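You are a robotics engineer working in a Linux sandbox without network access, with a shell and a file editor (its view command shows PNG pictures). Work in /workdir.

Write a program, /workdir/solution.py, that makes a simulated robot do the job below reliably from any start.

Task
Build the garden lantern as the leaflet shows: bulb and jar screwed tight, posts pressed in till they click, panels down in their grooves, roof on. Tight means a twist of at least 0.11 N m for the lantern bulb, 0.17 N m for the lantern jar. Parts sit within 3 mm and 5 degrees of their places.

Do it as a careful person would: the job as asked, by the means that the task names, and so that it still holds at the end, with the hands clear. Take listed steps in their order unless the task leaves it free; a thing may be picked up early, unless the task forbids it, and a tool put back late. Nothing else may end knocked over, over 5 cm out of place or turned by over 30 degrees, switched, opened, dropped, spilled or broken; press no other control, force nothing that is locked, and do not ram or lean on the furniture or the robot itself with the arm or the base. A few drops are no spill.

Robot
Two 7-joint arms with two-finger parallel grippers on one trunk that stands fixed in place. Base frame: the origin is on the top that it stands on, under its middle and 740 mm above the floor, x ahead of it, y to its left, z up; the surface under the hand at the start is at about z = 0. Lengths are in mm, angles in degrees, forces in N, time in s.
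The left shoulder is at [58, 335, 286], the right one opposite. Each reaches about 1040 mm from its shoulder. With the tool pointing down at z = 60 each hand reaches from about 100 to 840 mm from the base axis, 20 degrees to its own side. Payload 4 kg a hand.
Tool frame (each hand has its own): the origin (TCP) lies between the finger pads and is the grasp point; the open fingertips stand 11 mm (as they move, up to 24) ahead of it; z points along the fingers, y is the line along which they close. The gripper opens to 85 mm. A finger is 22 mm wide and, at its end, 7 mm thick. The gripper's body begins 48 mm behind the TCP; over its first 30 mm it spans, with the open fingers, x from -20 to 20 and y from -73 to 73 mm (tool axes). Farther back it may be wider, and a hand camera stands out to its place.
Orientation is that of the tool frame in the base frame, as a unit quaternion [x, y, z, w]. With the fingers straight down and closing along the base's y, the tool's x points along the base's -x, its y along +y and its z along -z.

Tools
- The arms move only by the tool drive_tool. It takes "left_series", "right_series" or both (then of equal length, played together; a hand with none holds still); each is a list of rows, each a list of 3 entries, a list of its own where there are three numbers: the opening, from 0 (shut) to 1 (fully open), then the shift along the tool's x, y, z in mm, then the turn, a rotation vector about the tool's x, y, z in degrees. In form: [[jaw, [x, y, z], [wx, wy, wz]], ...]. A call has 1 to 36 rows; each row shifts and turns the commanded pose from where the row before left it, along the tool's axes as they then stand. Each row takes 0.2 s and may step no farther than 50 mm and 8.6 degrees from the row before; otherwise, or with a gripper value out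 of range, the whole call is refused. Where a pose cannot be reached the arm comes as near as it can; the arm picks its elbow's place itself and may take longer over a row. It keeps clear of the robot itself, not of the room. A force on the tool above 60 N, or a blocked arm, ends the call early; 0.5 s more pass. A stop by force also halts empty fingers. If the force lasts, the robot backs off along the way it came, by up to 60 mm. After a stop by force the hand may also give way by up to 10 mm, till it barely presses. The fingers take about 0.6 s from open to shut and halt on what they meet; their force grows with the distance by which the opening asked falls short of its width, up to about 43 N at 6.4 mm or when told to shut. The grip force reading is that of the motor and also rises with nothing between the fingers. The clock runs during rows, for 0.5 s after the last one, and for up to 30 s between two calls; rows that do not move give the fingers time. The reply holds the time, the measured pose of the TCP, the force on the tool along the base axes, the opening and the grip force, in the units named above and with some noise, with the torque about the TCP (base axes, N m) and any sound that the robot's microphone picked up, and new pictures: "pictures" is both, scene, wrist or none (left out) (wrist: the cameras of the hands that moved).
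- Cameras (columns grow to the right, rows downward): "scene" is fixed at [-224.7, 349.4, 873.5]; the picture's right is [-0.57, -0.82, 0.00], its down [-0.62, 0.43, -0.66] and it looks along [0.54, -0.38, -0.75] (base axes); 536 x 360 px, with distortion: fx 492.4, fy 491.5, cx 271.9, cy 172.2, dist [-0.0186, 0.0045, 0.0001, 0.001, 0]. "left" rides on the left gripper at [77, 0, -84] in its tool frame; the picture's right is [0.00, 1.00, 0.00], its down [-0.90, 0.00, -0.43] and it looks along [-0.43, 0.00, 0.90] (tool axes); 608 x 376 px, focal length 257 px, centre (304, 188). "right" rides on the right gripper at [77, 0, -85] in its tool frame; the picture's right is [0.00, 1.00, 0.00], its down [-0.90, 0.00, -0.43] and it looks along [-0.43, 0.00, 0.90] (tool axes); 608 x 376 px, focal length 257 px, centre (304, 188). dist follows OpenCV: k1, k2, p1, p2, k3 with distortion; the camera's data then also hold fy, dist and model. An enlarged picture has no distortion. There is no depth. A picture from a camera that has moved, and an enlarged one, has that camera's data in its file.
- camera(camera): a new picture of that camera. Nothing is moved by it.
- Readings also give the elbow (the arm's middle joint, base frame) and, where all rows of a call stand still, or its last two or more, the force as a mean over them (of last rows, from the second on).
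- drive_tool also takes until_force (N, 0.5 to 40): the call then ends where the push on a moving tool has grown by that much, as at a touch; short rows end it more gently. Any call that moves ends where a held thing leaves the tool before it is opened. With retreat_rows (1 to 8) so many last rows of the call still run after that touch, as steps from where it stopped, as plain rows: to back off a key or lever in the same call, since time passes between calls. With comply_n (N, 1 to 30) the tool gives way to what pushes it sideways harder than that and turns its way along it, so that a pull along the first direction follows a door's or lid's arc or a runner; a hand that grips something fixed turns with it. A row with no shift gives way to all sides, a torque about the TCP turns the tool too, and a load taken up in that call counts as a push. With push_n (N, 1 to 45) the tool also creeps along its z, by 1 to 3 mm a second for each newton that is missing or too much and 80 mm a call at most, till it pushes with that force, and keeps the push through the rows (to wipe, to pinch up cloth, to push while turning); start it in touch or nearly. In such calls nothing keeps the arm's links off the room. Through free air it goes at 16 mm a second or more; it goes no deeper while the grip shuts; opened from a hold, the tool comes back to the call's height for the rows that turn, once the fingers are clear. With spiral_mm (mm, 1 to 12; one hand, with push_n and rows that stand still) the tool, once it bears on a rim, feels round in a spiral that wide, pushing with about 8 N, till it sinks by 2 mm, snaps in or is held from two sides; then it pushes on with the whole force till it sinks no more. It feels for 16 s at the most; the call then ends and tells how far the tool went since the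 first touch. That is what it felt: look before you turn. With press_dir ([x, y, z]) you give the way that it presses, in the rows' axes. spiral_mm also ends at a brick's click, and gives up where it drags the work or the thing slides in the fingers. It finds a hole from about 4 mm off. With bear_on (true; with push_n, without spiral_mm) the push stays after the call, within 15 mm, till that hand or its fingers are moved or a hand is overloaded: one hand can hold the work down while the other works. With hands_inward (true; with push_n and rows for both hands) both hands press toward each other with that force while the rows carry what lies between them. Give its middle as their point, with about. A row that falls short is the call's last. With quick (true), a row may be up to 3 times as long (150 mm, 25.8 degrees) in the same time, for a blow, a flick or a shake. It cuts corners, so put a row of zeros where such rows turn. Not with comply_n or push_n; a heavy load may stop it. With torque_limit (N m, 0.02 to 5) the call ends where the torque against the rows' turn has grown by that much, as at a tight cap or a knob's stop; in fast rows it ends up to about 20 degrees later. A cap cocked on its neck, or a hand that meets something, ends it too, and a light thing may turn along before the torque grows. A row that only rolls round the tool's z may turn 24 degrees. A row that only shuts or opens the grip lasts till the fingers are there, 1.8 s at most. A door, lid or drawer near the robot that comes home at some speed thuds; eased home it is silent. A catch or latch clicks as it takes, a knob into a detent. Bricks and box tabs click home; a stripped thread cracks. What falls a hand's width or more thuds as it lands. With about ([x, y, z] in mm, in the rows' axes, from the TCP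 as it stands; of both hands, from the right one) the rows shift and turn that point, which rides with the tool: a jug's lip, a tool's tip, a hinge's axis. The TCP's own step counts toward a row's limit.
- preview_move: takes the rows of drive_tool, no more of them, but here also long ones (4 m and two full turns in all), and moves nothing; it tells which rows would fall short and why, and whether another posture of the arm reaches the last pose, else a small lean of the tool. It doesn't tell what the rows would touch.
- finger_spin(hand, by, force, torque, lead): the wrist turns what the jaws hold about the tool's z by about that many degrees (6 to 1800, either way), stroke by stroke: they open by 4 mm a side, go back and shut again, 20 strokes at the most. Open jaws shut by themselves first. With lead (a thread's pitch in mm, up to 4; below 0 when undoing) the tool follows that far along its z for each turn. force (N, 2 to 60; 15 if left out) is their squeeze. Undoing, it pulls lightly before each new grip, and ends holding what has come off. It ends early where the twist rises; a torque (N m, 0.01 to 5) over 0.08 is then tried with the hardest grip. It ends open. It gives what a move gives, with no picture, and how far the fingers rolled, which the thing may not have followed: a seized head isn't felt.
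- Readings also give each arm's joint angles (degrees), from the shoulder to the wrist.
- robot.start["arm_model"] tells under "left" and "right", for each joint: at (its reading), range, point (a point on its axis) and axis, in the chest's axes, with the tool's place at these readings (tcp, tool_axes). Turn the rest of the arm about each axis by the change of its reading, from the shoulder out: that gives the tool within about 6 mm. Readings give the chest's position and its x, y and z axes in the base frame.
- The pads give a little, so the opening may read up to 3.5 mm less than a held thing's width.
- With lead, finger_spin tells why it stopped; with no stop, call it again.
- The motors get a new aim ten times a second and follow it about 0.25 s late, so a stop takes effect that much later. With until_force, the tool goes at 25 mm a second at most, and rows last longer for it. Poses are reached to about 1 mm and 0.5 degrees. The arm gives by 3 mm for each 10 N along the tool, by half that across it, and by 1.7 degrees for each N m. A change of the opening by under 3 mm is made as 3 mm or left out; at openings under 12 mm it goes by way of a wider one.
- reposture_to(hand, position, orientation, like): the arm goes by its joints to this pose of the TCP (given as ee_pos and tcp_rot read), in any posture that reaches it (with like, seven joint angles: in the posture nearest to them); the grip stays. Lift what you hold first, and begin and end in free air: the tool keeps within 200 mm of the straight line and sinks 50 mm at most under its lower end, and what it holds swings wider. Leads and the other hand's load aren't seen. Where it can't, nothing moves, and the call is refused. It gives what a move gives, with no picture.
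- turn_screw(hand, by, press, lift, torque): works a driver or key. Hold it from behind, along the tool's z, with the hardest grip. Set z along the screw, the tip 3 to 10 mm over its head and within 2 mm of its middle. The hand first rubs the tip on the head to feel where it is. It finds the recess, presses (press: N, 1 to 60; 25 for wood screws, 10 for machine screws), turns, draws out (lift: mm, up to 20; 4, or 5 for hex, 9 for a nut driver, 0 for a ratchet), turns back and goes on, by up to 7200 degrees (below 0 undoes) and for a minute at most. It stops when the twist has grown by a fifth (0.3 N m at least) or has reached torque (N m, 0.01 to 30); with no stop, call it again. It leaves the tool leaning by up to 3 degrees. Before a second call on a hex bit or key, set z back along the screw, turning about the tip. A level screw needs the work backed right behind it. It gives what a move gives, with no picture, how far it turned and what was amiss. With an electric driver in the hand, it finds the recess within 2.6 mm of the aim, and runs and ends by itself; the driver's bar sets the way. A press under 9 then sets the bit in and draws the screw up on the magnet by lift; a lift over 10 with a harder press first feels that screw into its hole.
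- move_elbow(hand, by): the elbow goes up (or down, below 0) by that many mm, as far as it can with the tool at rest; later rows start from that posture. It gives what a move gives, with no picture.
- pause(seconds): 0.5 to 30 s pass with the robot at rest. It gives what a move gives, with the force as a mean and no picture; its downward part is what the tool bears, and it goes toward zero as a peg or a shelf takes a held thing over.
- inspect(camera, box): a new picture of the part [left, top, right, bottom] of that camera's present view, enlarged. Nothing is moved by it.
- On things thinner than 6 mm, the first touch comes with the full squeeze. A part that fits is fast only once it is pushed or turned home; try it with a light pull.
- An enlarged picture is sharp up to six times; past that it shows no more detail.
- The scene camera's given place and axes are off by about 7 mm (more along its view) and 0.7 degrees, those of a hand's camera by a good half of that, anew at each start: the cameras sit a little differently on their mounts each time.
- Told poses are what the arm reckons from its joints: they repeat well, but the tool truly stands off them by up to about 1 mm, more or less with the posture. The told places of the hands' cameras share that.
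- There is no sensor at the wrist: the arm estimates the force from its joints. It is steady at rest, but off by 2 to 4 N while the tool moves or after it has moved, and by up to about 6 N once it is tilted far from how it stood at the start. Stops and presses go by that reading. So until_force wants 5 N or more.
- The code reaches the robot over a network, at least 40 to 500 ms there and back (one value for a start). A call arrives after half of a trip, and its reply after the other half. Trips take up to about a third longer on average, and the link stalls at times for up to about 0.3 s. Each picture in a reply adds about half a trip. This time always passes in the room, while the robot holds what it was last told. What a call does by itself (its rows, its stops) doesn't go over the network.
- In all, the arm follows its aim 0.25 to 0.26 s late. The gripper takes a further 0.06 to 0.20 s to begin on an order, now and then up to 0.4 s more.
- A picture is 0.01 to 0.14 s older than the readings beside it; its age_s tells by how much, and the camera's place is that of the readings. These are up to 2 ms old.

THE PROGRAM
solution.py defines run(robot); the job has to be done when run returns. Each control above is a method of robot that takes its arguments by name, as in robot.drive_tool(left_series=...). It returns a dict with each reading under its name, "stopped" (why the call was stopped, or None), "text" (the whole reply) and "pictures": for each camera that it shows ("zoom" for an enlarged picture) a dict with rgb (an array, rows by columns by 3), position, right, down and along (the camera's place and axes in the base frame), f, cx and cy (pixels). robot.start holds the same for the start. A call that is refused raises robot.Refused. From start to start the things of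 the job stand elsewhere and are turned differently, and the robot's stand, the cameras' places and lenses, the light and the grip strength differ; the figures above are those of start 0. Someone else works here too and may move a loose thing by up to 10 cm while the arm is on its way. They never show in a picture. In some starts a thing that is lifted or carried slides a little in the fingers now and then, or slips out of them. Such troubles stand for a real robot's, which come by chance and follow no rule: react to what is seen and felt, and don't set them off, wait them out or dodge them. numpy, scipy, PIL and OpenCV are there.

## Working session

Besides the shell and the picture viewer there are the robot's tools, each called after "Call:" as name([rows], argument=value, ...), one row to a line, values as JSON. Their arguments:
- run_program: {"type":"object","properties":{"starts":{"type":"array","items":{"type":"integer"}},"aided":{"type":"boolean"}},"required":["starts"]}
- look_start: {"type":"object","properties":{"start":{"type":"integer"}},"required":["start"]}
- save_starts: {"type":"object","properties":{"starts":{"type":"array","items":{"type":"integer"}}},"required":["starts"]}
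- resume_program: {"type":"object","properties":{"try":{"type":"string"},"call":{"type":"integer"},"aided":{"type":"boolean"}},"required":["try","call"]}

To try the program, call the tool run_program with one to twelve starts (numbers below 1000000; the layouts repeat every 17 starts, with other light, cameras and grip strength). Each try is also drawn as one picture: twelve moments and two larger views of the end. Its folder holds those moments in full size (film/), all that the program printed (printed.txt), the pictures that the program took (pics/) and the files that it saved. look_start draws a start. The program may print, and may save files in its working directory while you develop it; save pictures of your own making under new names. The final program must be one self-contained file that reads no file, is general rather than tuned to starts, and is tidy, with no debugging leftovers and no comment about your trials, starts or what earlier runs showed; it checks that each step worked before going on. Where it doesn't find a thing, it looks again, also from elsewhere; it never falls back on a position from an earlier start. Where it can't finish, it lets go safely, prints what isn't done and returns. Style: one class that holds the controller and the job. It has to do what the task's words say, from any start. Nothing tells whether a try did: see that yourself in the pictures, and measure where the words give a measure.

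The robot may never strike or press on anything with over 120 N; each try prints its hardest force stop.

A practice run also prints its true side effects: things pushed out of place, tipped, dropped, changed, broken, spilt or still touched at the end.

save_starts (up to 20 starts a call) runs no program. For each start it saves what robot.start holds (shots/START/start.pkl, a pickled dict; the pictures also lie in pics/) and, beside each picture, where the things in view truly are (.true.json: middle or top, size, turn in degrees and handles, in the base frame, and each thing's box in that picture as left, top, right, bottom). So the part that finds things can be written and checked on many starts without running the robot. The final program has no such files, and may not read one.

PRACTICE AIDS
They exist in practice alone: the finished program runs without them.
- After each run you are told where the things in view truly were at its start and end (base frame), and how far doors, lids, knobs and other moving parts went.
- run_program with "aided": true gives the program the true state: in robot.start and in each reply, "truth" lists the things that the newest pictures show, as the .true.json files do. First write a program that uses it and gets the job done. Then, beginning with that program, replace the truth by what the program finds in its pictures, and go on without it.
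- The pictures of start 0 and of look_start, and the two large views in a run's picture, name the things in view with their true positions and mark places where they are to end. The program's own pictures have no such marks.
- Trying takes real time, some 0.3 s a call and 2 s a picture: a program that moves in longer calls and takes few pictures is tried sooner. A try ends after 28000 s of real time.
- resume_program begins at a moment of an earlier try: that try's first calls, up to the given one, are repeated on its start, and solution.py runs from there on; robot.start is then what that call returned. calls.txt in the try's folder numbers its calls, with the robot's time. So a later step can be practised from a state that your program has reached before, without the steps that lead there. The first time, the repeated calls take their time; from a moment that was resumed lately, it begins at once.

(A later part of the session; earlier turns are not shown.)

```bash
cd /workdir && grep -n -E "pressed|DONE|held|lowered|let go|calib|cal sc" runs/027_start82/log.txt | cut -c1-130; echo; grep -n -B3 -A1 "let go force" runs/027*/log.txt | cut -c1-170 | grep -E "held|lowered|let go"; echo; sed -n 1,200p runs/027_start49/log.txt | grep -E "jar|At|plinth " | cut -c1-140 | head -40
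```

```text
2:cal scores right [0.94, 0.93, 0.94, 0.93]
3:calib right [ 2.16 -2.21  0.16 -0.2  -0.3   0.89] 0.299
4:pressed it 0.1 [-0.5 -0.7  6.2] clicks 0 75.7
5:cal scores right [0.94, 0.93, 0.94, 0.93]
6:calib right [ 2.06 -2.21  0.15 -0.2  -0.28  0.9 ] 0.301
7:cal scores left [0.94, 0.94, 0.94, 0.94]
8:calib left [ 4.32  0.98 -9.2   0.31  0.23 -0.56] 0.169
9:pressed it -0.1 [-1.6  1.1  6.8] clicks 0 120.6
10:cal scores left [0.94, 0.93, 0.94, 0.94]
11:calib left [ 4.33  0.88 -9.13  0.31  0.23 -0.56] 0.169
34:held bulb change [ 0.3 -0.1  0.7] [-0.  -0.9  0. ] [0.59, 0] v 23
37:held bulb change [ 2.  -0.1 -2.3] [-0.1  0.8 -0. ] [0.52, 0] v 26
39:lowered [ 0.2 -0.2  6.2] 209.1
49:pressed it 1.4 [-0.8 -1.5  7.6] clicks 0 309.7
50:DONE bulb 311.6
55:held jar change [ 0.9 -0.1  1.7] [0.  0.3 0. ] [0.73, 0] v 36
58:held jar change [-0.1 -0.3 -1.3] [-0.1 -0.4 -0. ] [0.71, 0] v 39
60:lowered [0.8 0.1 4.9] 392.7
66:pressed it 2.4 [-1.  -0.2  7. ] clicks 0 454.3
67:DONE jar 456.2
73:held post change [-0.3 -0.2  2. ] [-0.  -0.5  0.2] [0.85, 0] v 50
75:lowered [-0.5  0.5  3.3] 503.3
78:pressed it 1.5 [-5.8 -8.1 45.6] clicks 1 518.4
79:DONE post 520.3
85:held post change [-0.3 -0.1  3. ] [ 0.1 -0.2 -0.3] [0.83, 0] v 61
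87:lowered [ 0.3 -0.1  1.2] 565.7
90:pressed it 1.7 [-6.8 -5.8 46.5] clicks 1 580.8
91:DONE post 582.8
97:held post change [-1.6 -0.2  1.5] [-0.1 -1.8  0.3] [0.88, 0] v 72
99:lowered [-0.5  0.4  1.3] 627.9
102:pressed it 1.6 [-9.5 -5.8 46.1] clicks 1 643.3
103:DONE post 645.3
109:held post change [ 0.4 -0.2  3.6] [-0.  -0.1  0.1] [0.87, 0] v 83
111:lowered [0.  0.  3.5] 687.7
114:pressed it 1.6 [-6.  -8.  44.4] clicks 1 702.8
115:DONE post 704.7
121:held panel change [-0.5 -0.3 -2.1] [ 0.  -0.3  0.4] [0.87, 0] v 94
123:lowered [-0.2  0.8  0.6] 766.8
125:pressed it 1.1 [-1.3  0.1 10.1] clicks 0 781.4
126:DONE panel 783.4
132:held panel change [ 0.3 -0.2 -1.5] [ 0.1 -0.1  0.2] [0.88, 0] v 105
134:lowered [ 0.5  0.2 -1.1] 848.8
136:pressed it -0.5 [-1.8  2.2 10.9] clicks 0 864.1
137:DONE panel 866.0
143:held panel change [ 0.5 -0.2 -1.3] [ 0.  -0.1  0.4] [0.86, 0] v 116
145:lowered [ 0.2  0.6 -1. ] 919.4
146:! let go force [ 5.9 -0.9  0.8]
148:pressed it -0.4 [-0.8  0.8  8.8] clicks 0 934.4
149:DONE panel 936.4
155:held panel change [-0.5 -0.2 -0.8] [0.  0.  0.1] [0.89, 0] v 127
157:lowered [ 0.1 -0.3 -1.1] 990.1
159:pressed it -0.3 [0.3 2.2 9.4] clicks 0 1005.0
160:DONE panel 1007.0
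166:held roof change [ 0.1 -0.5  0.8] [-0.2  0.1 -0.1] [0.75, 0] v 138
168:lowered [0.1 0.6 0. ] 1050.6
170:pressed it 1.1 [-2.2 -3.2 12.8] clicks 0 1064.8
171:DONE roof 1066.8

runs/027_start47/log.txt-98-held post change [ 1.  -0.   1.7] [-0.1  0.  -0.2] [0.88, 0] v 64
runs/027_start47/log.txt-100-lowered [-0.2  0.4  2.6] 623.0
runs/027_start47/log.txt:101:! let go force [ 0.9 -0.9  4.3]
runs/027_start53/log.txt-143-held panel change [-0.3  0.1  0.3] [ 0.1  0.3 -0.2] [0.84, 0] v 116
runs/027_start53/log.txt-145-lowered [ 0.7 -0.3  0.8] 1066.7
runs/027_start53/log.txt:146:! let go force [ 4.9 -0.9 -0.1]
runs/027_start55/log.txt-135-lowered [-0.4  0.3 50.1] 893.7
runs/027_start55/log.txt-136-lowered [ 0.8 -0.4  0. ] 916.9
runs/027_start55/log.txt:137:! let go force [-5.7 -8.4  1.9]
runs/027_start60/log.txt-98-held post change [0.3 0.1 1.3] [ 0.  -0.1  0.1] [0.87, 0] v 72
runs/027_start60/log.txt-100-lowered [-0.1 -0.1  2.6] 800.5
runs/027_start60/log.txt:101:! let go force [ 0.6 -0.1 -4.2]
runs/027_start82/log.txt-143-held panel change [ 0.5 -0.2 -1.3] [ 0.  -0.1  0.4] [0.86, 0] v 116
runs/027_start82/log.txt-145-lowered [ 0.2  0.6 -1. ] 919.4
runs/027_start82/log.txt:146:! let go force [ 5.9 -0.9  0.8]

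find plinth [('[296.2   1.2  -6.3] z[-0.   0.1 57.3] x14.6', (0.74, 0.71), 0)]
plinth [298.9   4.8  -0.2] z[-0.1 -0.1 57.3] x14.3 [299.7   5.   -0.1] z[-0.2 -0.1 57.3] x14.6
   plinth [299.3   4.9  -0. ] z[ 0.   0.  57.3] x14.5 (0.74, 0.71)
   jar [303.9 102.3  27.9] z[56.1 11.6  1.9] x-166.6 (0.59, 0.65)
locate plinth [299.1   5.4  -0.1] z[-0.  -0.  57.3] x14.5 0.94 v 19
locate plinth [299.5   5.3   0.1] z[ 0.  -0.  57.3] x14.3 0.89 v 25
locate plinth [299.3   4.4   0.7] z[ 0.   0.  57.3] x14.5 0.82 v 28
locate plinth [299.1   4.6   0.6] z[ 0.   0.  57.3] x14.4 0.88 v 30
locate plinth [299.3   5.4  -0. ] z[ 0.  -0.  57.3] x14.3 0.93 v 32
measure jar [305.5 100.5  27.8] z[55.5 13.   5.5] x-167.1 0.69 moved [2.5 3.9] v 33
At 394 s: the jar had to be slid clear.
At  ['add_part', 'fetch', 'pick']
find plinth [('[299.6   4.3  -0.5] z[-0.   0.1 57.3] x14.7', (0.8, 0.91), 1)]
   plinth [299.6   4.3  -0.5] z[-0.   0.1 57.3] x14.7 (0.8, 0.91)
   jar [290.8  97.4  28.1] z[55.3 14.8 -1.7] x14.7 (0.59, 0.63)
locate plinth [299.4   5.3  -0.4] z[-0.  -0.  57.3] x14.6 0.91 v 45
measure jar [290.4  97.8  26.1] z[55.4 14.6  2. ] x-165.1 0.7 moved [2.1 3.7] v 46
At 514 s: the jar had to be slid clear.
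At  ['add_part', 'fetch', 'pick']
find plinth [('[299.4   4.6  -1.1] z[-0.   0.  57.3] x14.8', (0.8, 0.92), 1)]
   plinth [299.4   4.6  -1.1] z[-0.   0.  57.3] x14.8 (0.8, 0.92)
   jar [185.1  73.   24.7] z[55.8 13.1 -1.2] x13.9 (0.66, 0.63)
locate plinth [298.7   4.2  -1.1] z[-0.   0.  57.3] x14.9 0.94 v 58
measure jar [185.3  73.2  26.3] z[55.8 12.8  2. ] x-167.7 0.75 moved [1.6 3.3] v 59
measure jar [186.6  73.6  23.2] z[55.9 12.3  1.8] x-167.7 0.75 moved [3.3 0.7] v 61
held jar change [ 2.1  0.  -0.2] [-0.1  0.4 -0. ] [0.71, 0] v 62
locate plinth [299.2   5.1   0.1] z[-0.  -0.  57.3] x14.6 0.89 v 64
held jar change [ 1.2  0.  -0.9] [ 0.   1.6 -0. ] [0.72, 0] v 65
locate plinth [299.    4.2   0.8] z[ 0.   0.  57.3] x14.7 0.83 v 67
locate plinth [298.9   4.1   0.8] z[ 0.   0.1 57.3] x14.7 0.89 v 69
tighten jar 10.2 [-0.12, -0.06, 0.05] True
tighten jar 3.2 [-0.27, 0.11, 0.18] True
DONE jar 755.6
locate plinth [299.5   5.1  -0.1] z[-0.  -0.  57.3] x14.7 0.97 v 71
locate plinth [299.5   5.1  -0.1] z[-0.  -0.  57.3] x14.8 0.97 v 75
locate plinth [299.4   4.8  -0.4] z[-0.  -0.  57.3] x14.8 0.91 v 78
locate plinth [299.5   4.8  -0.4] z[-0.1 -0.1 57.3] x14.7 0.89 v 80
locate plinth [299.5   5.1  -0.1] z[-0.1 -0.  57.3] x14.8 0.92 v 82
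locate plinth [299.5   5.1  -0.1] z[-0.1 -0.  57.3] x14.8 0.93 v 86
locate plinth [299.4   4.8  -0.2] z[-0.   0.  57.3] x14.8 0.82 v 89
```

View /workdir/runs/027_start82/film.png

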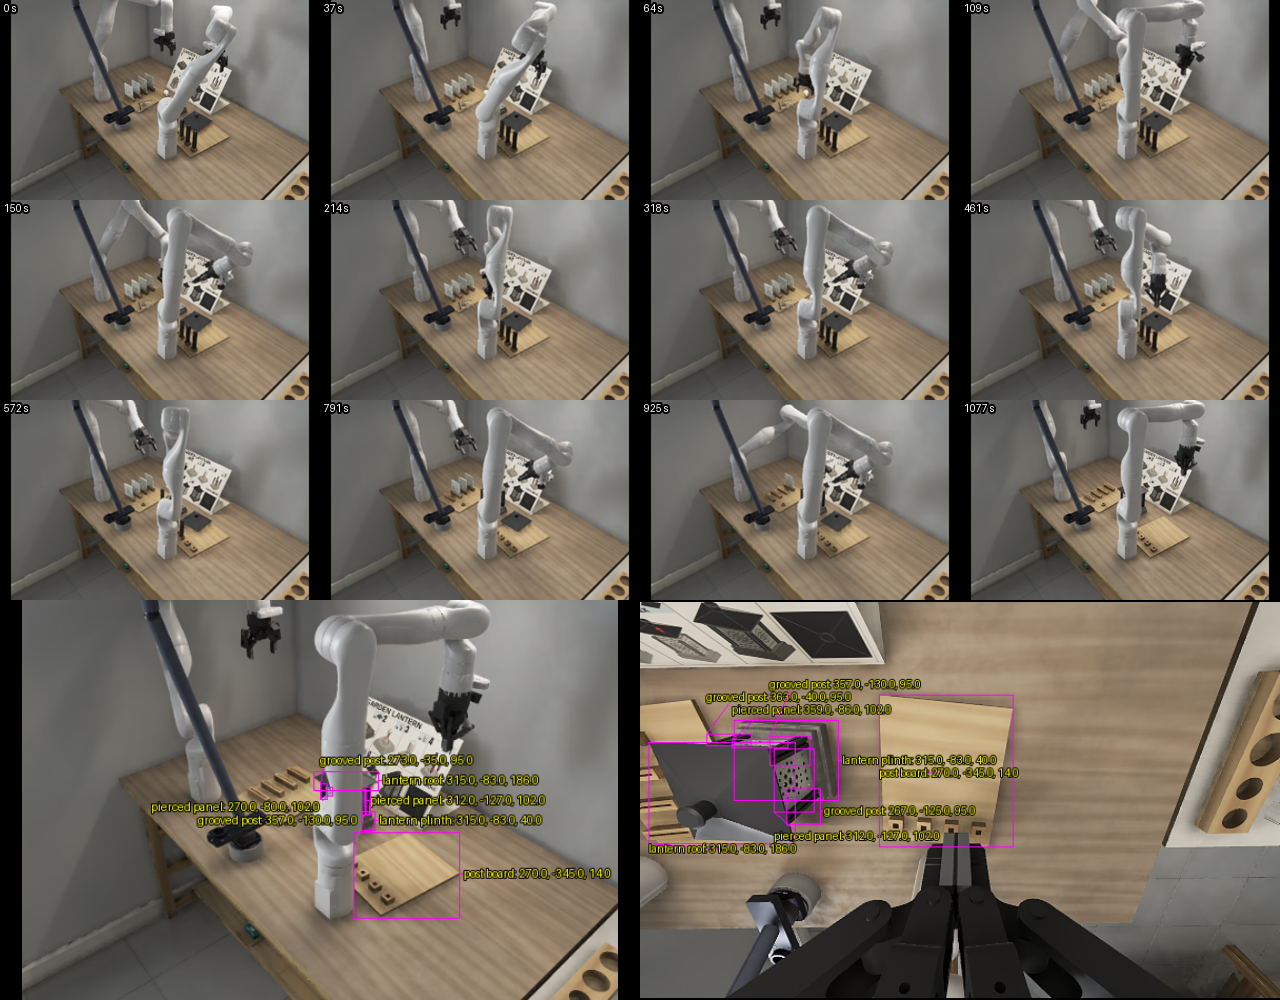

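```bash
cd /workdir && for s in 45 47 49 53 55 57 60 82; do echo -n "$s: "; grep -h "^tighten" runs/027_start$s/log.txt | sed -E 's/tighten //; s/\[[^,]*,[^,]*, /z/; s/\]//' | tr '\n' ';'; echo; done; grep -h -E "twist at|torque grew" runs/027_start49/log.txt | sed -E 's/ p \[.*T / T /' | cut -c1-330; grep -E "calib|cal sc" runs/021_start65/log.txt | head -8
```

```text
45: bulb 13.3 z-0.01 True;bulb 0.4 z0.0 True;jar 9.2 z0.04 True;jar 5.9 z0.09 True;jar 3.0 z0.15 True;
47: bulb 13.8 z0.01 True;bulb 0.3 z0.01 True;jar 13.8 z0.07 True;jar 4.1 z0.06 True;jar 0.0 z0.09 True;
49: bulb 14.5 z-0.07 False;bulb 0.7 z-0.2 True;jar 10.2 z0.05 True;jar 3.2 z0.18 True;
53: bulb 4.6 z0.02 True;bulb 14.7 z0.03 True;bulb 1.3 z0.01 True;jar 3.5 z-0.01 True;
55: bulb 9.2 z0.18 True;bulb 4.4 z0.11 True;bulb 0.5 z0.13 True;jar 6.8 z0.12 True;jar 14.4 z0.46 False;jar 2.0 z0.22 True;
57: bulb 14.1 z0.15 False;bulb 1.2 z0.04 True;jar 2.2 z0.03 True;
60: bulb 5.3 z0.11 True;bulb 10.0 z0.11 True;bulb 0.3 z0.06 True;jar 14.3 z0.31 False;jar 2.5 z-0.06 True;
82: bulb 4.3 z0.09 True;bulb 7.5 z0.16 True;bulb 3.3 z0.14 True;jar 2.1 z0.22 True;
  !finger_spin t 337.4 T [-0.17, 0.25, 0.01] w 45.2 j7 20.3 | fingers rolled: 599.0 / strokes: 6 / stopped: the twist at the wrist rose to the torque asked for
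  !drive_tool t 354.9 T [-0.34, 0.1, -0.2] w 30.8 j7 31.7 | stopped in row 8 (left hand): the torque grew by the amount asked; cp is now the measured one
  !finger_spin t 720.7 T [-0.13, 0.09, -0.04] w 63.9 j7 20.9 | fingers rolled: 150.0 / strokes: 4 / stopped: the twist at the wrist rose to the torque asked for
  !drive_tool t 731.4 T [-0.12, -0.06, 0.05] w 50.8 j7 28.5 | stopped in row 27 (left hand): the torque grew by the amount asked; cp is now the measured one
  !drive_tool t 739.1 T [-0.27, 0.11, 0.18] w 50.8 j7 30.9 | stopped in row 14 (left hand): the torque grew by the amount asked; cp is now the measured one
cal scores right [0.93, 0.93, 0.35, 0.33]
At  ['<lambda>', 'look_round', 'calibrate_on_plinth']
cal scores right [0.93, 0.93, 0.31, 0.33]
At  ['<lambda>', 'look_round', 'calibrate_on_plinth']
cal scores right [0.93, 0.94, 0.56, 0.33]
At  ['<lambda>', 'look_round', 'calibrate_on_plinth']
cal scores right [0.93, 0.93, 0.35, 0.34]
At  ['<lambda>', 'look_round', 'calibrate_on_plinth']
```

Call:
run_program(starts=[18,21,25,28,51,52,54,56])

```text
start 18: the program ran to its end; ended at 1093 s after 536 calls; force stops 0; side effects: none; picture: runs/028_start18/film.png
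truly, at the start (base frame, mm): lantern plinth middle [388.0, -64.0, 40.0], turned 99.0 degrees; pierced panel middle [248.0, 255.0, 65.0], turned -87.0 degrees; pierced panel middle [308.0, 258.0, 65.0], turned -87.0 degrees; pierced panel middle [368.0, 261.0, 65.0], turned -87.0 degrees; pierced panel middle [428.0, 265.0, 65.0], turned -87.0 degrees; lantern roof middle [368.0, -330.0, 45.0], turned 7.0 degrees; lantern bulb middle [298.0, 105.0, 25.0], turned -38.0 degrees; lantern jar middle [319.0, 45.0, 26.0], turned 39.0 degrees; grooved post middle [242.0, -218.0, 77.0], turned -96.0 degrees; grooved post middle [236.0, -272.0, 77.0], turned -96.0 degrees; grooved post middle [230.0, -325.0, 77.0], turned -96.0 degrees; grooved post middle [224.0, -379.0, 77.0], turned -96.0 degrees; lantern leaflet middle [613.0, -74.0, 133.0], turned -89.0 degrees; panel board middle [340.0, 215.0, 16.0], turned -87.0 degrees; post board middle [328.0, -309.0, 14.0], turned -96.0 degrees
truly, at the end (base frame, mm): lantern plinth middle [388.0, -64.0, 40.0], turned 100.0 degrees; pierced panel middle [381.0, -20.0, 102.0], turned 10.0 degrees; pierced panel middle [344.0, -72.0, 102.0], turned 100.0 degrees; pierced panel middle [395.0, -109.0, 102.0], turned -170.0 degrees; pierced panel middle [433.0, -57.0, 102.0], turned -80.0 degrees; lantern roof middle [389.0, -64.0, 186.0], turned 99.0 degrees; lantern jar middle [388.0, -64.0, 97.0], turned 175.0 degrees; grooved post middle [440.0, -101.0, 95.0], turned -80.0 degrees; grooved post middle [351.0, -116.0, 95.0], turned -81.0 degrees; grooved post middle [336.0, -28.0, 95.0], turned -80.0 degrees; grooved post middle [425.0, -13.0, 95.0], turned -80.0 degrees; post board middle [327.0, -309.0, 14.0], turned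 -96.0 degrees; panel board middle [340.0, 215.0, 16.0], turned -87.0 degrees

start 21: the program ran to its end; ended at 1128 s after 537 calls; force stops 0; side effects: none; picture: runs/028_start21/film.png
truly, at the start (base frame, mm): lantern plinth middle [298.0, 92.0, 40.0], turned -120.0 degrees; pierced panel middle [228.0, 373.0, 65.0], turned -83.0 degrees; pierced panel middle [287.0, 381.0, 65.0], turned -83.0 degrees; pierced panel middle [347.0, 389.0, 65.0], turned -83.0 degrees; pierced panel middle [406.0, 397.0, 65.0], turned -83.0 degrees; lantern roof middle [375.0, -140.0, 45.0], turned 48.0 degrees; lantern bulb middle [474.0, 226.0, 15.0], turned -38.0 degrees; lantern jar middle [371.0, 276.0, 57.0], turned -83.0 degrees; grooved post middle [239.0, -126.0, 77.0], turned -94.0 degrees; grooved post middle [236.0, -180.0, 77.0], turned -94.0 degrees; grooved post middle [232.0, -234.0, 77.0], turned -94.0 degrees; grooved post middle [229.0, -288.0, 77.0], turned -94.0 degrees; panel board middle [323.0, 340.0, 16.0], turned -83.0 degrees; lantern leaflet middle [608.0, 51.0, 133.0], turned -88.0 degrees; post board middle [329.0, -213.0, 14.0], turned -94.0 degrees
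truly, at the end (base frame, mm): lantern plinth middle [295.0, 94.0, 40.0], turned -131.0 degrees; pierced panel middle [261.0, 123.0, 102.0], turned -130.0 degrees; pierced panel middle [266.0, 60.0, 102.0], turned 139.0 degrees; pierced panel middle [330.0, 65.0, 102.0], turned -131.0 degrees; pierced panel middle [321.0, 128.0, 102.0], turned 153.0 degrees; lantern roof middle [295.0, 94.0, 186.0], turned 49.0 degrees; lantern bulb middle [295.0, 94.0, 91.0], turned -143.0 degrees; lantern jar middle [295.0, 94.0, 97.0], turned 16.0 degrees; grooved post middle [359.0, 98.0, 95.0], turned -41.0 degrees; grooved post middle [232.0, 90.0, 95.0], turned -130.0 degrees; grooved post middle [291.0, 157.0, 95.0], turned 139.0 degrees; panel board middle [323.0, 340.0, 16.0], turned -83.0 degrees; post board middle [329.0, -213.0, 14.0], turned -94.0 degrees

start 25: the program ran to its end; ended at 1259 s after 598 calls; force stops 0; side effects: none; picture: runs/028_start25/film.png
truly, at the start (base frame, mm): lantern plinth middle [283.0, 5.0, 40.0], turned 118.0 degrees; pierced panel middle [248.0, 292.0, 65.0], turned -87.0 degrees; pierced panel middle [308.0, 296.0, 65.0], turned -87.0 degrees; pierced panel middle [368.0, 299.0, 65.0], turned -87.0 degrees; pierced panel middle [428.0, 302.0, 65.0], turned -87.0 degrees; lantern roof middle [365.0, -203.0, 45.0], turned -109.0 degrees; lantern bulb middle [490.0, 122.0, 15.0], turned -51.0 degrees; lantern jar middle [375.0, 170.0, 35.0], turned -19.0 degrees; grooved post middle [219.0, -143.0, 77.0], turned -90.0 degrees; grooved post middle [219.0, -197.0, 77.0], turned -90.0 degrees; grooved post middle [219.0, -251.0, 77.0], turned -90.0 degrees; grooved post middle [220.0, -305.0, 77.0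], turned -90.0 degrees; panel board middle [341.0, 253.0, 16.0], turned -87.0 degrees; lantern leaflet middle [616.0, 63.0, 133.0], turned -89.0 degrees; post board middle [314.0, -224.0, 14.0], turned -90.0 degrees
truly, at the end (base frame, mm): lantern plinth middle [283.0, 6.0, 40.0], turned 119.0 degrees; pierced panel middle [376.0, 151.0, 11.0], turned -120.0 degrees; pierced panel middle [308.0, 296.0, 65.0], turned -87.0 degrees; pierced panel middle [535.0, 485.0, 2.0], turned 164.0 degrees; pierced panel middle [428.0, 303.0, 65.0], turned -87.0 degrees; lantern roof middle [365.0, -203.0, 45.0], turned -109.0 degrees; lantern bulb middle [283.0, 6.0, 91.0], turned 179.0 degrees; lantern jar middle [283.0, 6.0, 97.0], turned -92.0 degrees; grooved post middle [344.0, -13.0, 95.0], turned -62.0 degrees; grooved post middle [265.0, -55.0, 95.0], turned -61.0 degrees; grooved post middle [222.0, 24.0, 95.0], turned -152.0 degrees; grooved post middle [301.0, 67.0, 95.0], turned -151.0 degrees; panel board middle [341.0, 253.0, 16.0], turned -87.0 degrees; post board middle [314.0, -224.0, 14.0], turned -90.0 degrees

start 28: the program ran to its end; ended at 677 s after 345 calls; force stops 0; side effects: none; picture: runs/028_start28/film.png
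truly, at the start (base frame, mm): lantern plinth middle [340.0, -50.0, 40.0], turned -37.0 degrees; pierced panel middle [229.0, 259.0, 65.0], turned -90.0 degrees; pierced panel middle [289.0, 259.0, 65.0], turned -90.0 degrees; pierced panel middle [349.0, 259.0, 65.0], turned -90.0 degrees; pierced panel middle [409.0, 259.0, 65.0], turned -90.0 degrees; lantern roof middle [347.0, -396.0, 45.0], turned -170.0 degrees; lantern bulb middle [228.0, 110.0, 24.0], turned 108.0 degrees; lantern jar middle [433.0, 37.0, 26.0], turned -85.0 degrees; grooved post middle [211.0, -226.0, 77.0], turned -97.0 degrees; grooved post middle [205.0, -279.0, 77.0], turned -97.0 degrees; grooved post middle [199.0, -333.0, 77.0], turned -97.0 degrees; grooved post middle [193.0, -387.0, 77.0], turned -97.0 degrees; lantern leaflet middle [606.0, -76.0, 133.0], turned -91.0 degrees; panel board middle [319.0, 214.0, 16.0], turned -90.0 degrees; post board middle [297.0, -317.0, 14.0], turned -97.0 degrees
truly, at the end (base frame, mm):

start 51: the program ran to its end; ended at 1084 s after 540 calls; force stops 0; side effects: none; picture: runs/028_start51/film.png
truly, at the start (base frame, mm): lantern plinth middle [330.0, -36.0, 40.0], turned 95.0 degrees; pierced panel middle [241.0, 244.0, 65.0], turned -95.0 degrees; pierced panel middle [301.0, 239.0, 65.0], turned -95.0 degrees; pierced panel middle [361.0, 234.0, 65.0], turned -95.0 degrees; pierced panel middle [420.0, 229.0, 65.0], turned -95.0 degrees; lantern roof middle [423.0, -386.0, 44.0], turned -106.0 degrees; lantern bulb middle [191.0, 93.0, 25.0], turned -166.0 degrees; lantern jar middle [336.0, 131.0, 35.0], turned 51.0 degrees; grooved post middle [218.0, -244.0, 77.0], turned -88.0 degrees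; grooved post middle [220.0, -298.0, 77.0], turned -88.0 degrees; grooved post middle [222.0, -352.0, 77.0], turned -88.0 degrees; grooved post middle [224.0, -406.0, 77.0], turned -88.0 degrees; lantern leaflet middle [601.0, -68.0, 133.0], turned -91.0 degrees; panel board middle [327.0, 192.0, 16.0], turned -95.0 degrees; post board middle [316.0, -322.0, 14.0], turned -88.0 degrees
truly, at the end (base frame, mm): lantern plinth middle [330.0, -37.0, 40.0], turned 95.0 degrees; pierced panel middle [285.0, -40.0, 102.0], turned 95.0 degrees; pierced panel middle [333.0, -81.0, 102.0], turned -175.0 degrees; pierced panel middle [374.0, -33.0, 102.0], turned -85.0 degrees; lantern roof middle [330.0, -36.0, 186.0], turned -85.0 degrees; lantern jar middle [330.0, -37.0, 97.0], turned -26.0 degrees; grooved post middle [379.0, -78.0, 95.0], turned -85.0 degrees; grooved post middle [289.0, -85.0, 95.0], turned -85.0 degrees; post board middle [316.0, -321.0, 14.0], turned -88.0 degrees; panel board middle [327.0, 192.0, 16.0], turned -95.0 degrees

start 52: the program ran to its end; ended at 1136 s after 539 calls; force stops 0; side effects: none; picture: runs/028_start52/film.png
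truly, at the start (base frame, mm): lantern plinth middle [388.0, -64.0, 40.0], turned 99.0 degrees; pierced panel middle [248.0, 255.0, 65.0], turned -87.0 degrees; pierced panel middle [308.0, 258.0, 65.0], turned -87.0 degrees; pierced panel middle [368.0, 261.0, 65.0], turned -87.0 degrees; pierced panel middle [428.0, 265.0, 65.0], turned -87.0 degrees; lantern roof middle [368.0, -330.0, 45.0], turned 7.0 degrees; lantern bulb middle [298.0, 105.0, 25.0], turned -38.0 degrees; lantern jar middle [319.0, 45.0, 26.0], turned 39.0 degrees; grooved post middle [242.0, -218.0, 77.0], turned -96.0 degrees; grooved post middle [236.0, -272.0, 77.0], turned -96.0 degrees; grooved post middle [230.0, -325.0, 77.0], turned -96.0 degrees; grooved post middle [224.0, -379.0, 77.0], turned -96.0 degrees; lantern leaflet middle [613.0, -74.0, 133.0], turned -89.0 degrees; panel board middle [340.0, 215.0, 16.0], turned -87.0 degrees; post board middle [328.0, -309.0, 14.0], turned -96.0 degrees
truly, at the end (base frame, mm): lantern plinth middle [388.0, -64.0, 40.0], turned 100.0 degrees; pierced panel middle [380.0, -19.0, 102.0], turned -170.0 degrees; pierced panel middle [343.0, -71.0, 102.0], turned 100.0 degrees; pierced panel middle [395.0, -108.0, 102.0], turned -170.0 degrees; pierced panel middle [432.0, -57.0, 102.0], turned -81.0 degrees; lantern roof middle [388.0, -64.0, 186.0], turned 100.0 degrees; lantern bulb middle [388.0, -64.0, 91.0], turned -89.0 degrees; lantern jar middle [388.0, -64.0, 97.0], turned 178.0 degrees; grooved post middle [440.0, -101.0, 95.0], turned -80.0 degrees; grooved post middle [351.0, -116.0, 95.0], turned -80.0 degrees; grooved post middle [336.0, -27.0, 95.0], turned -80.0 degrees; grooved post middle [425.0, -12.0, 95.0],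 turned -79.0 degrees; post board middle [327.0, -309.0, 14.0], turned -96.0 degrees; panel board middle [340.0, 215.0, 16.0], turned -87.0 degrees

start 54: the program ran to its end; ended at 1247 s after 543 calls; force stops 0; side effects: none; picture: runs/028_start54/film.png
truly, at the start (base frame, mm): lantern plinth middle [307.0, -38.0, 40.0], turned -93.0 degrees; pierced panel middle [257.0, 318.0, 65.0], turned -106.0 degrees; pierced panel middle [315.0, 301.0, 65.0], turned -106.0 degrees; pierced panel middle [373.0, 285.0, 65.0], turned -106.0 degrees; pierced panel middle [431.0, 269.0, 65.0], turned -106.0 degrees; lantern roof middle [352.0, -352.0, 45.0], turned -15.0 degrees; lantern bulb middle [301.0, 159.0, 25.0], turned -14.0 degrees; lantern jar middle [411.0, 139.0, 35.0], turned 43.0 degrees; grooved post middle [203.0, -214.0, 77.0], turned -84.0 degrees; grooved post middle [209.0, -267.0, 77.0], turned -84.0 degrees; grooved post middle [215.0, -321.0, 77.0], turned -84.0 degrees; grooved post middle [221.0, -375.0, 77.0], turned -84.0 degrees; lantern leaflet middle [606.0, -57.0, 133.0], turned -91.0 degrees; panel board middle [332.0, 250.0, 16.0], turned -106.0 degrees; post board middle [306.0, -284.0, 14.0], turned -84.0 degrees
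truly, at the end (base frame, mm): lantern plinth middle [307.0, -39.0, 40.0], turned -93.0 degrees; pierced panel middle [309.0, 6.0, 102.0], turned 177.0 degrees; pierced panel middle [262.0, -37.0, 102.0], turned 87.0 degrees; pierced panel middle [305.0, -83.0, 102.0], turned 177.0 degrees; pierced panel middle [352.0, -41.0, 102.0], turned -93.0 degrees; lantern roof middle [308.0, -39.0, 186.0], turned -2.0 degrees; lantern bulb middle [307.0, -39.0, 91.0], turned -45.0 degrees; lantern jar middle [307.0, -39.0, 97.0], turned -80.0 degrees; grooved post middle [260.0, -81.0, 95.0], turned -92.0 degrees; grooved post middle [265.0, 8.0, 95.0], turned -93.0 degrees; grooved post middle [355.0, 4.0, 95.0], turned -93.0 degrees; post board middle [306.0, -284.0, 14.0], turned -84.0 degrees; panel board middle [332.0, 250.0, 16.0], turned -106.0 degrees

start 56: the program ran to its end; ended at 1141 s after 539 calls; force stops 0; side effects: none; picture: runs/028_start56/film.png
truly, at the start (base frame, mm): lantern plinth middle [370.0, -70.0, 40.0], turned -74.0 degrees; pierced panel middle [311.0, 295.0, 65.0], turned -96.0 degrees; pierced panel middle [371.0, 289.0, 65.0], turned -96.0 degrees; pierced panel middle [431.0, 283.0, 65.0], turned -96.0 degrees; lantern roof middle [380.0, -373.0, 45.0], turned 173.0 degrees; lantern bulb middle [444.0, 155.0, 25.0], turned 143.0 degrees; lantern jar middle [305.0, 160.0, 35.0], turned 106.0 degrees; grooved post middle [224.0, -242.0, 77.0], turned -95.0 degrees; grooved post middle [219.0, -296.0, 77.0], turned -95.0 degrees; grooved post middle [214.0, -350.0, 77.0], turned -95.0 degrees; grooved post middle [209.0, -404.0, 77.0], turned -95.0 degrees; panel board middle [337.0, 247.0, 16.0],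 turned -96.0 degrees; lantern leaflet middle [616.0, -36.0, 133.0], turned -91.0 degrees; post board middle [311.0, -332.0, 14.0], turned -95.0 degrees
truly, at the end (base frame, mm): lantern plinth middle [370.0, -70.0, 40.0], turned -74.0 degrees; pierced panel middle [327.0, -82.0, 102.0], turned 106.0 degrees; pierced panel middle [383.0, -114.0, 102.0], turned -164.0 degrees; pierced panel middle [414.0, -58.0, 102.0], turned -74.0 degrees; lantern roof middle [370.0, -71.0, 186.0], turned -164.0 degrees; lantern bulb middle [370.0, -70.0, 91.0], turned -101.0 degrees; lantern jar middle [370.0, -70.0, 97.0], turned -13.0 degrees; grooved post middle [426.0, -101.0, 95.0], turned -74.0 degrees; grooved post middle [339.0, -126.0, 95.0], turned -74.0 degrees; grooved post middle [314.0, -40.0, 95.0], turned -73.0 degrees; post board middle [311.0, -332.0, 14.0], turned -95.0 degrees; panel board middle [336.0, 247.0, 16.0], turned -96.0 degrees
```

```bash
cd /workdir && python sm.py 028
```

```text
== 18 L1 The lantern is built. | cal 0.126 0.135 0.131 0.15 pl 0.77 me 0.64 he 0.43 spir 0 press [-0.5, -0.4] -0.6 0.8 slides ja4 pa13
== 21 L4 The lantern is built. | cal 0.232 0.22 0.139 0.133 pl 0.68 me 0.63 he 0.44 spir 0 press [0.3, -0.3] -1.0 0.4 slides ja5 po4 po4 pa6
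== 25 L8 Not done: panel, panel, pane | cal 0.163 0.164 0.182 0.173 pl 0.78 me 0.66 he 0.43 spir 0 press [-0.0, -0.2] -1.0 0.0 slides
     !drive_tool t 351.8 stopped in row 11 (left hand): the held thing left the tool; cp is now the measured one
       !drive_tool t 351.8 p [375.  169.8 139.4] F [-1.   0.7 -0.6] T [-0.12, -0.09, 0.04] w 13.3 j7 -66.2 | stoppe
   At 352 s: the jar has left the left hand. fetch>pick>line>call x1
     !reposture_to t 917.7 heard: thud / stopped (left hand): the held thing left the tool; cp is now the measured one
       !reposture_to t 917.7 p [289.6 190.4 275.5] F [-0.9 -0.7 -2.2] T [0.24, -0.22, 0.08] w 0.0 j7 -77.4 | heard:
   At 918 s: the panel has left the left hand. insert>hover>travel_to_best>travel>swing>call x1
     held panel change [-0.4 -0.   0.2] [0. 0. 0.] [0.53, 0] v 123
   At 1036 s: the panel is not seen clearly in the left hand. insert>hover>measure_held x6
== 28 L11 Not done: jar, post, post, p | cal 0.193 0.216 0.162 0.136 pl 0.82 me 0.62 he 0.61 spir 0 press [-0.6, -0.6] -0.4 -0.4 slides
     locate plinth [339.9 -50.7   0. ] z[ 0.1  0.  57.3] x53.2 0.9 v 41
   At 370 s: the jar does not go in. insert x7
== 51 L0 The lantern is built. | cal 0.112 0.123 0.105 0.1 pl 0.73 me 0.64 he 0.57 spir 0 press [-0.3, -0.1] -0.5 0.4 slides po4
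== 52 L1 The lantern is built. | cal 0.158 0.148 0.108 0.14 pl 0.75 me 0.70 he 0.58 spir 0 press [-0.2, -0.6] -0.8 0.8 slides ja4 po4
== 54 L3 The lantern is built. | cal 0.193 0.203 0.131 0.123 pl 0.69 me 0.68 he 0.58 spir 0 press [0.3, -0.1] -0.6 1.6 slides
== 56 L5 The lantern is built. | cal 0.174 0.187 0.111 0.11 pl 0.73 me 0.62 he 0.57 spir 0 press [-0.3, -0.1] -0.8 0.3 slides po5 po4
```

```bash
cd /workdir && echo 21; awk '/DONE post/{n++} n>=4' runs/028_start21/log.txt | grep -v -E "^measure" | cut -c1-150 | head -48; echo 25; awk '/At 918/{n=1} n' runs/028_start25/log.txt | grep -v -E "^   (post|board|racks|stands|leaflet|foot|roof|plinth)|^At  " | cut -c1-140 | head -24; echo 28; awk '/DONE bulb/{n=1} n' runs/028_start28/log.txt | grep -v -E "^   |^At  "| cut -c1-150 | head -24; cat pv.py
```

```text
21
DONE post 747.2
locate plinth [298.6  91.5  -0.6] z[-0.1  0.  57.3] x59.3 0.83 v 87
pick left cost 288 short 0.7 width 2.8 [-71.   29.8 -17.7 139.  -23.5  41.5 -22.6] 775.7
locate plinth [298.6  91.5  -0.7] z[-0.1  0.  57.3] x59.4 0.83 v 91
held panel change [ 0.9  0.  -2.9] [ 0.1 -0.1  0.4] [0.93, 0] v 92
locate plinth [298.5  91.7  -0.7] z[-0.1  0.  57.3] x59.1 0.77 v 94
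lowered [-0.4  0.9 15.2] 806.2
locate plinth [298.3  91.6  -0.6] z[-0.   0.  57.3] x59.3 0.75 v 96
pressed it -0.2 [-0.3  1.6 11.5] clicks 0 824.9
DONE panel 826.9
locate plinth [298.5  91.6  -0.7] z[-0.1  0.  57.3] x59.4 0.83 v 98
pick left cost 96 short 0.6 width 2.8 [-43.1  18.  -17.9 139.6 -13.7  27.4 -59.3] 849.4
locate plinth [298.6  91.6  -0.7] z[-0.1  0.  57.3] x59.3 0.82 v 102
held panel change [ 0.3 -0.1 -1.4] [0.1 0.2 0.2] [0.9, 0] v 103
locate plinth [298.2  91.7  -0.5] z[-0.   0.  57.3] x59.3 0.74 v 105
lowered [-0.7  0.6 -1.5] 884.2
locate plinth [297.9  92.   -0.5] z[-0.  -0.  57.3] x59.7 0.68 v 107
pressed it -0.5 [-1.3  1.7 10.2] clicks 0 900.1
DONE panel 902.1
locate plinth [298.6  91.6  -0.7] z[-0.1  0.  57.3] x59.4 0.82 v 109
pick left cost 0 short 0.9 width 2.8 [ -41.4   24.9  -38.1  130.7   28.9   32.6 -116.7] 925.8
locate plinth [298.5  91.6  -0.7] z[-0.1  0.  57.3] x59.3 0.8 v 113
held panel change [-0.2 -0.1 -5.8] [0.1 0.1 0. ] [0.88, 0] v 114
locate plinth [298.2  91.3  -0.4] z[ 0.   0.  57.3] x59.5 0.81 v 116
lowered [-0.4  0.3 -1.1] 958.1
locate plinth [298.3  91.3  -0.4] z[ 0.   0.1 57.3] x59.5 0.72 v 118
pressed it -0.7 [-0.4  1.1  9.9] clicks 0 973.6
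DONE panel 975.7
locate plinth [298.4  91.5  -0.8] z[-0.   0.  57.3] x59.5 0.8 v 120
pick left cost 0 short 0.7 width 2.8 [-23.9  26.2 -16.7 120.7  12.5  34.6 -99.5] 998.6
locate plinth [298.4  91.6  -0.8] z[-0.   0.  57.3] x59.5 0.79 v 124
held panel change [-0.3 -0.1 -0.6] [0.  0.4 0.2] [0.59, 0] v 125
locate plinth [298.2  91.7  -0.6] z[ 0.   0.  57.3] x59.5 0.78 v 127
lowered [-0.9 -0.  84.9] 1021.9
lowered [-0.2 -0.5 26. ] 1032.8
locate plinth [295.8  93.6  -0.7] z[ 0.1 -0.  57.3] x48.9 0.74 v 129
pressed it -0.4 [-2.2  1.9 10.8] clicks 0 1048.3
DONE panel 1050.3
locate plinth [295.7  93.1  -0.4] z[-0.  -0.  57.3] x49.0 0.86 v 131
pick right cost 0 short 0.5 width 27.2 [ -3.6  38.2 -49.7 118.4  43.6  43.2 -55.7] 1076.7
locate plinth [295.7  92.9  -0.5] z[-0.   0.  57.3] x49.0 0.9 v 135
held roof change [-0.8  0.4  0.1] [ 0.3 -0.3  0.5] [0.62, 0] v 136
locate plinth [295.7  92.9  -0.5] z[-0.   0.  57.3] x49.0 0.91 v 138
lowered [-0.5  0.9 -0.1] 1098.7
locate plinth [295.7  93.3  -0.1] z[-0.1  0.  57.3] x49.1 0.83 v 140
pressed it -1.0 [-0.3 -3.1 11.5] clicks 0 1114.1
DONE roof 1116.1
The lantern is built.
25
At 918 s: the panel has left the left hand.
find plinth [('[283.1   5.5  -0.9] z[-0.  -0.  57.3] x28.4', (0.66, 0.87), 6)]
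   panel [309.1 296.1  64.9] z[ 0.1 -0.4 57.3] x93.2 (1, 0.92)
   panel [369.  299.2  65.7] z[-0.1 -0.1 57.3] x93.1 (1, 0.95)
   panel [429.  302.2  65.6] z[-0.2  0.1 57.3] x93.1 (1, 0.92)
   panel [376.6 150.7  10.7] z[ 49.4 -29.1  -0. ] x59.5 (0.89, 0.92)
locate plinth [283.4   5.4  -1. ] z[-0.  -0.1 57.3] x28.3 0.89 v 118
measure panel [368.7 299.2  66. ] z[-0.1 -0.1 57.3] x93.1 0.96 moved [0.4 0.1] v 119
measure panel [368.7 298.7  66. ] z[ 0.1 -0.1 57.3] x93.2 0.96 moved [0.5 0.3] v 121
pick left cost 0 short 0.6 width 2.9 [-131.9  -34.3 -116.2  127.4  -44.9   45.3  132.9] 1020.3
locate plinth [283.3   5.   -0.4] z[-0.  -0.  57.3] x28.3 0.87 v 122
held panel change [-0.4 -0.   0.2] [0. 0. 0.] [0.53, 0] v 123
At 1036 s: the panel is not seen clearly in the left hand.
find plinth [('[283.3   5.1  -0.9] z[-0.1 -0.  57.3] x28.2', (0.66, 0.86), 6)]
   panel [309.4 295.2  64.5] z[ 0.   0.1 57.3] x93.1 (1, 0.88)
   panel [429.5 302.1  64.1] z[ 0.1 -0.1 57.3] x93.2 (1, 0.89)
   panel [377.  150.2  11.1] z[ 49.3 -29.2   0.4] x59.4 (0.91, 0.95)
locate plinth [283.3   5.   -1. ] z[-0.1 -0.1 57.3] x28.2 0.9 v 132
held panel change [-0.2 -0.  -1.1] [-0.2  0.4  0.4] [0.53, 0] v 133
At 1082 s: the panel is not seen clearly in the left hand.
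locate plinth [283.1   4.6  -0.4] z[-0.  -0.  57.3] x28.2 0.81 v 135
held panel change [-0.6 -0.  -1. ] [-0.1  0.4  0.4] [0.54, 0] v 136
At 1090 s: the panel is not seen clearly in the left hand.
find plinth [('[283.    5.1  -0.6] z[-0.1 -0.  57.3] x28.2', (0.66, 0.85), 6)]
28
DONE bulb 300.8
locate plinth [339.3 -49.6   0.1] z[ 0.  -0.1 57.3] x53.1 0.93 v 32
measure jar [432.8  34.9  21.5] z[57.1  4.4 -2.3] x3.0 0.62 moved [  3.  178.8] v 33
measure jar [431.2  35.7  22.8] z[-56.9  -6.5   1.7] x2.2 0.72 moved [  2.2 177.9] v 35
pick left cost 0 short 0.5 width 51.6 [ 28.6  45.7 -13.2  98.2  12.4  39.1 -52.4] 327.1
held jar change [ 1.4 -0.1 -3.3] [ 0.   2.1 -0. ] [0.61, 0] v 36
taken 52.1 [ 1.1  1.  -0.5] [ 3.1  2.3 -1.7] 347.8
locate plinth [340.1 -50.6   0.1] z[ 0.  -0.  57.3] x53.4 0.89 v 38
held jar change [0.3 0.1 0.5] [ 0.1 -1.7 -0.1] [0.62, 0] v 39
locate plinth [339.9 -50.7   0. ] z[ 0.1  0.  57.3] x53.2 0.9 v 41
At 370 s: the jar does not go in.
locate plinth [340.2 -50.7   0. ] z[-0.   0.  57.3] x53.4 0.9 v 43
held jar change [-0.2  0.   0.1] [ 0.1 -1.  -0. ] [0.61, 0] v 44
locate plinth [339.8 -50.8  -0.1] z[ 0.   0.  57.3] x53.2 0.88 v 46
At 382 s: the jar does not go in.
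find plinth [('[339.8 -49.9  -0.8] z[-0.1  0.  57.3] x53.4', (0.83, 0.89), 1)]
locate plinth [340.  -50.8  -0.7] z[-0.   0.  57.3] x53.5 0.91 v 55
held jar change [ 0.4 -0.1 -0.4] [-0.  -1.2 -0. ] [0.62, 0] v 56
locate plinth [339.8 -50.8  -0.5] z[ 0.   0.  57.3] x53.3 0.82 v 58
At 458 s: the jar does not go in.
locate plinth [339.9 -50.2  -0.1] z[ 0.  -0.  57.3] x53.4 0.91 v 60
held jar change [ 0.  -0.2  0. ] [-0.  -0.4 -0. ] [0.61, 0] v 61
locate plinth [339.7 -50.8  -0.5] z[ 0.   0.  57.3] x53.3 0.82 v 63
At 469 s: the jar does not go in.
"""pv.py run cols n n n ... : montage of the program's saved views -> v/a.png"""
import sys,pickle,cv2,numpy as np
run,cols=sys.argv[1],int(sys.argv[2]);ims=[]
for a in sys.argv[3:]:
    r=run
    if '/' in a: r,a=a.split('/')
    rot=a.endswith('r');a=a.rstrip('r')
    d=pickle.load(open(f'runs/{r}/v{int(a):03d}.pkl','rb'));im=d['rgb'][...,::-1]
    im=(im[::-1,::-1] if rot else im).copy();cv2.putText(im,f"{r} {a} {d['hand']} t={d['clock']}",(4,14),0,.45,(0,255,255));ims.append(im)
while len(ims)%cols:ims.append(ims[0]*0)
cv2.imwrite('v/a.png',np.vstack([np.hstack(ims[i:i+cols]) for i in range(0,len(ims),cols)]))
```

```bash
cd /workdir && cat off.py t3.py; python pv.py 028_start28 3 33 34 35 36 37 40 028_start21/125 028_start21/126 028_start21/129 028_start25/123 028_start25/124 028_start21/130; python -c "
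import cv2; a=cv2.imread('v/a.png'); cv2.imwrite('v/a.png',cv2.resize(a,None,fx=.85,fy=.85,interpolation=cv2.INTER_AREA))"
```

```text
"""Offline helpers: a builder on a mock robot with a run's saved views."""
import pickle,glob,time,numpy as np,cv2,mock
src=''.join(open(f).read() for f in sorted(glob.glob('/workdir/src/[a-y]_*.py')))
open('/tmp/lib.py','w').write(src); exec(compile(src,'/tmp/lib.py','exec'))
np.set_printoptions(suppress=True,precision=2,linewidth=170)
def P(T): return '%s z%s x%s'%(T[:3,3].round(1),(T[:3,2]*57.3).round(1),round(float(np.degrees(np.arctan2(T[1,0],T[0,0]))),1))
def V(run,n):
    d=pickle.load(open(f'/workdir/runs/{run}/v{n:03d}.pkl','rb'));d['rgb']=d['rgb'].astype(np.float32);return Record(**d)
def builder(start=0,view=None):
    b=LanternBuilder(mock.Mock(globals(),start%17))
    if view: b.mount=dict(view.mount);b.offset=dict(view.offset);b.things=[Record(kind=k,pose=p) for k,p in view.things];b.shapes.update(getattr(view,'shapes',{}))
    return b
def draw(b,v,things=None,fit=None,gamma=1):
    im=(255*(v.rgb[...,::-1]/255)**gamma).astype(np.uint8).copy()
    for t in (b.things if things is None else things):
        if t.kind in('unseen','wall'):continue
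        for p in b.outline(t,t.pose,v)[1]: cv2.circle(im,tuple((p*16).round().astype(int).tolist()),12,(0,0,255),-1,cv2.LINE_AA,4)
    return im
def show(ims,cols,f='/workdir/v/a.png'):
    ims=[np.dstack([i]*3) if i.ndim==2 else i for i in ims]
    while len(ims)%cols:ims.append(ims[0]*0)
    cv2.imwrite(f,np.vstack([np.hstack(ims[i:i+cols]) for i in range(0,len(ims),cols)]))
from off import *
import re,sys
def overlay(b,fit,vs):
    ims=[]
    for v in vs:
        im=v.rgb[...,::-1].astype(np.uint8).copy()
        for e in fit.seen:
            if e.view is v:
                for p,w in zip(e.pixels,e.weights): cv2.circle(im,tuple((p*16).round().astype(int).tolist()),18,(0,255,0) if w>.5 else (0,0,255),-1,cv2.LINE_AA,4)
        ims.append(im)
    return ims
if __name__=='__main__':
  ims=[]
  for r in ('018_start21','018_start19'):
    s,n=min((float(s),int(n)) for s,n in re.findall(r'^locate.* (\S+) v (\d+)',open(f'runs/{r}/log.txt').read(),re.M))
    vs=[V(r,n),V(r,n+1)];b=builder(5,vs[0]);t=b.all_of('plinth')[0];f=b.fit(t,t.pose,vs,[3,3,.3,.1,.1,3]);print(s,n,f.score);ims+=overlay(b,f,vs)
  show(ims,2)
```

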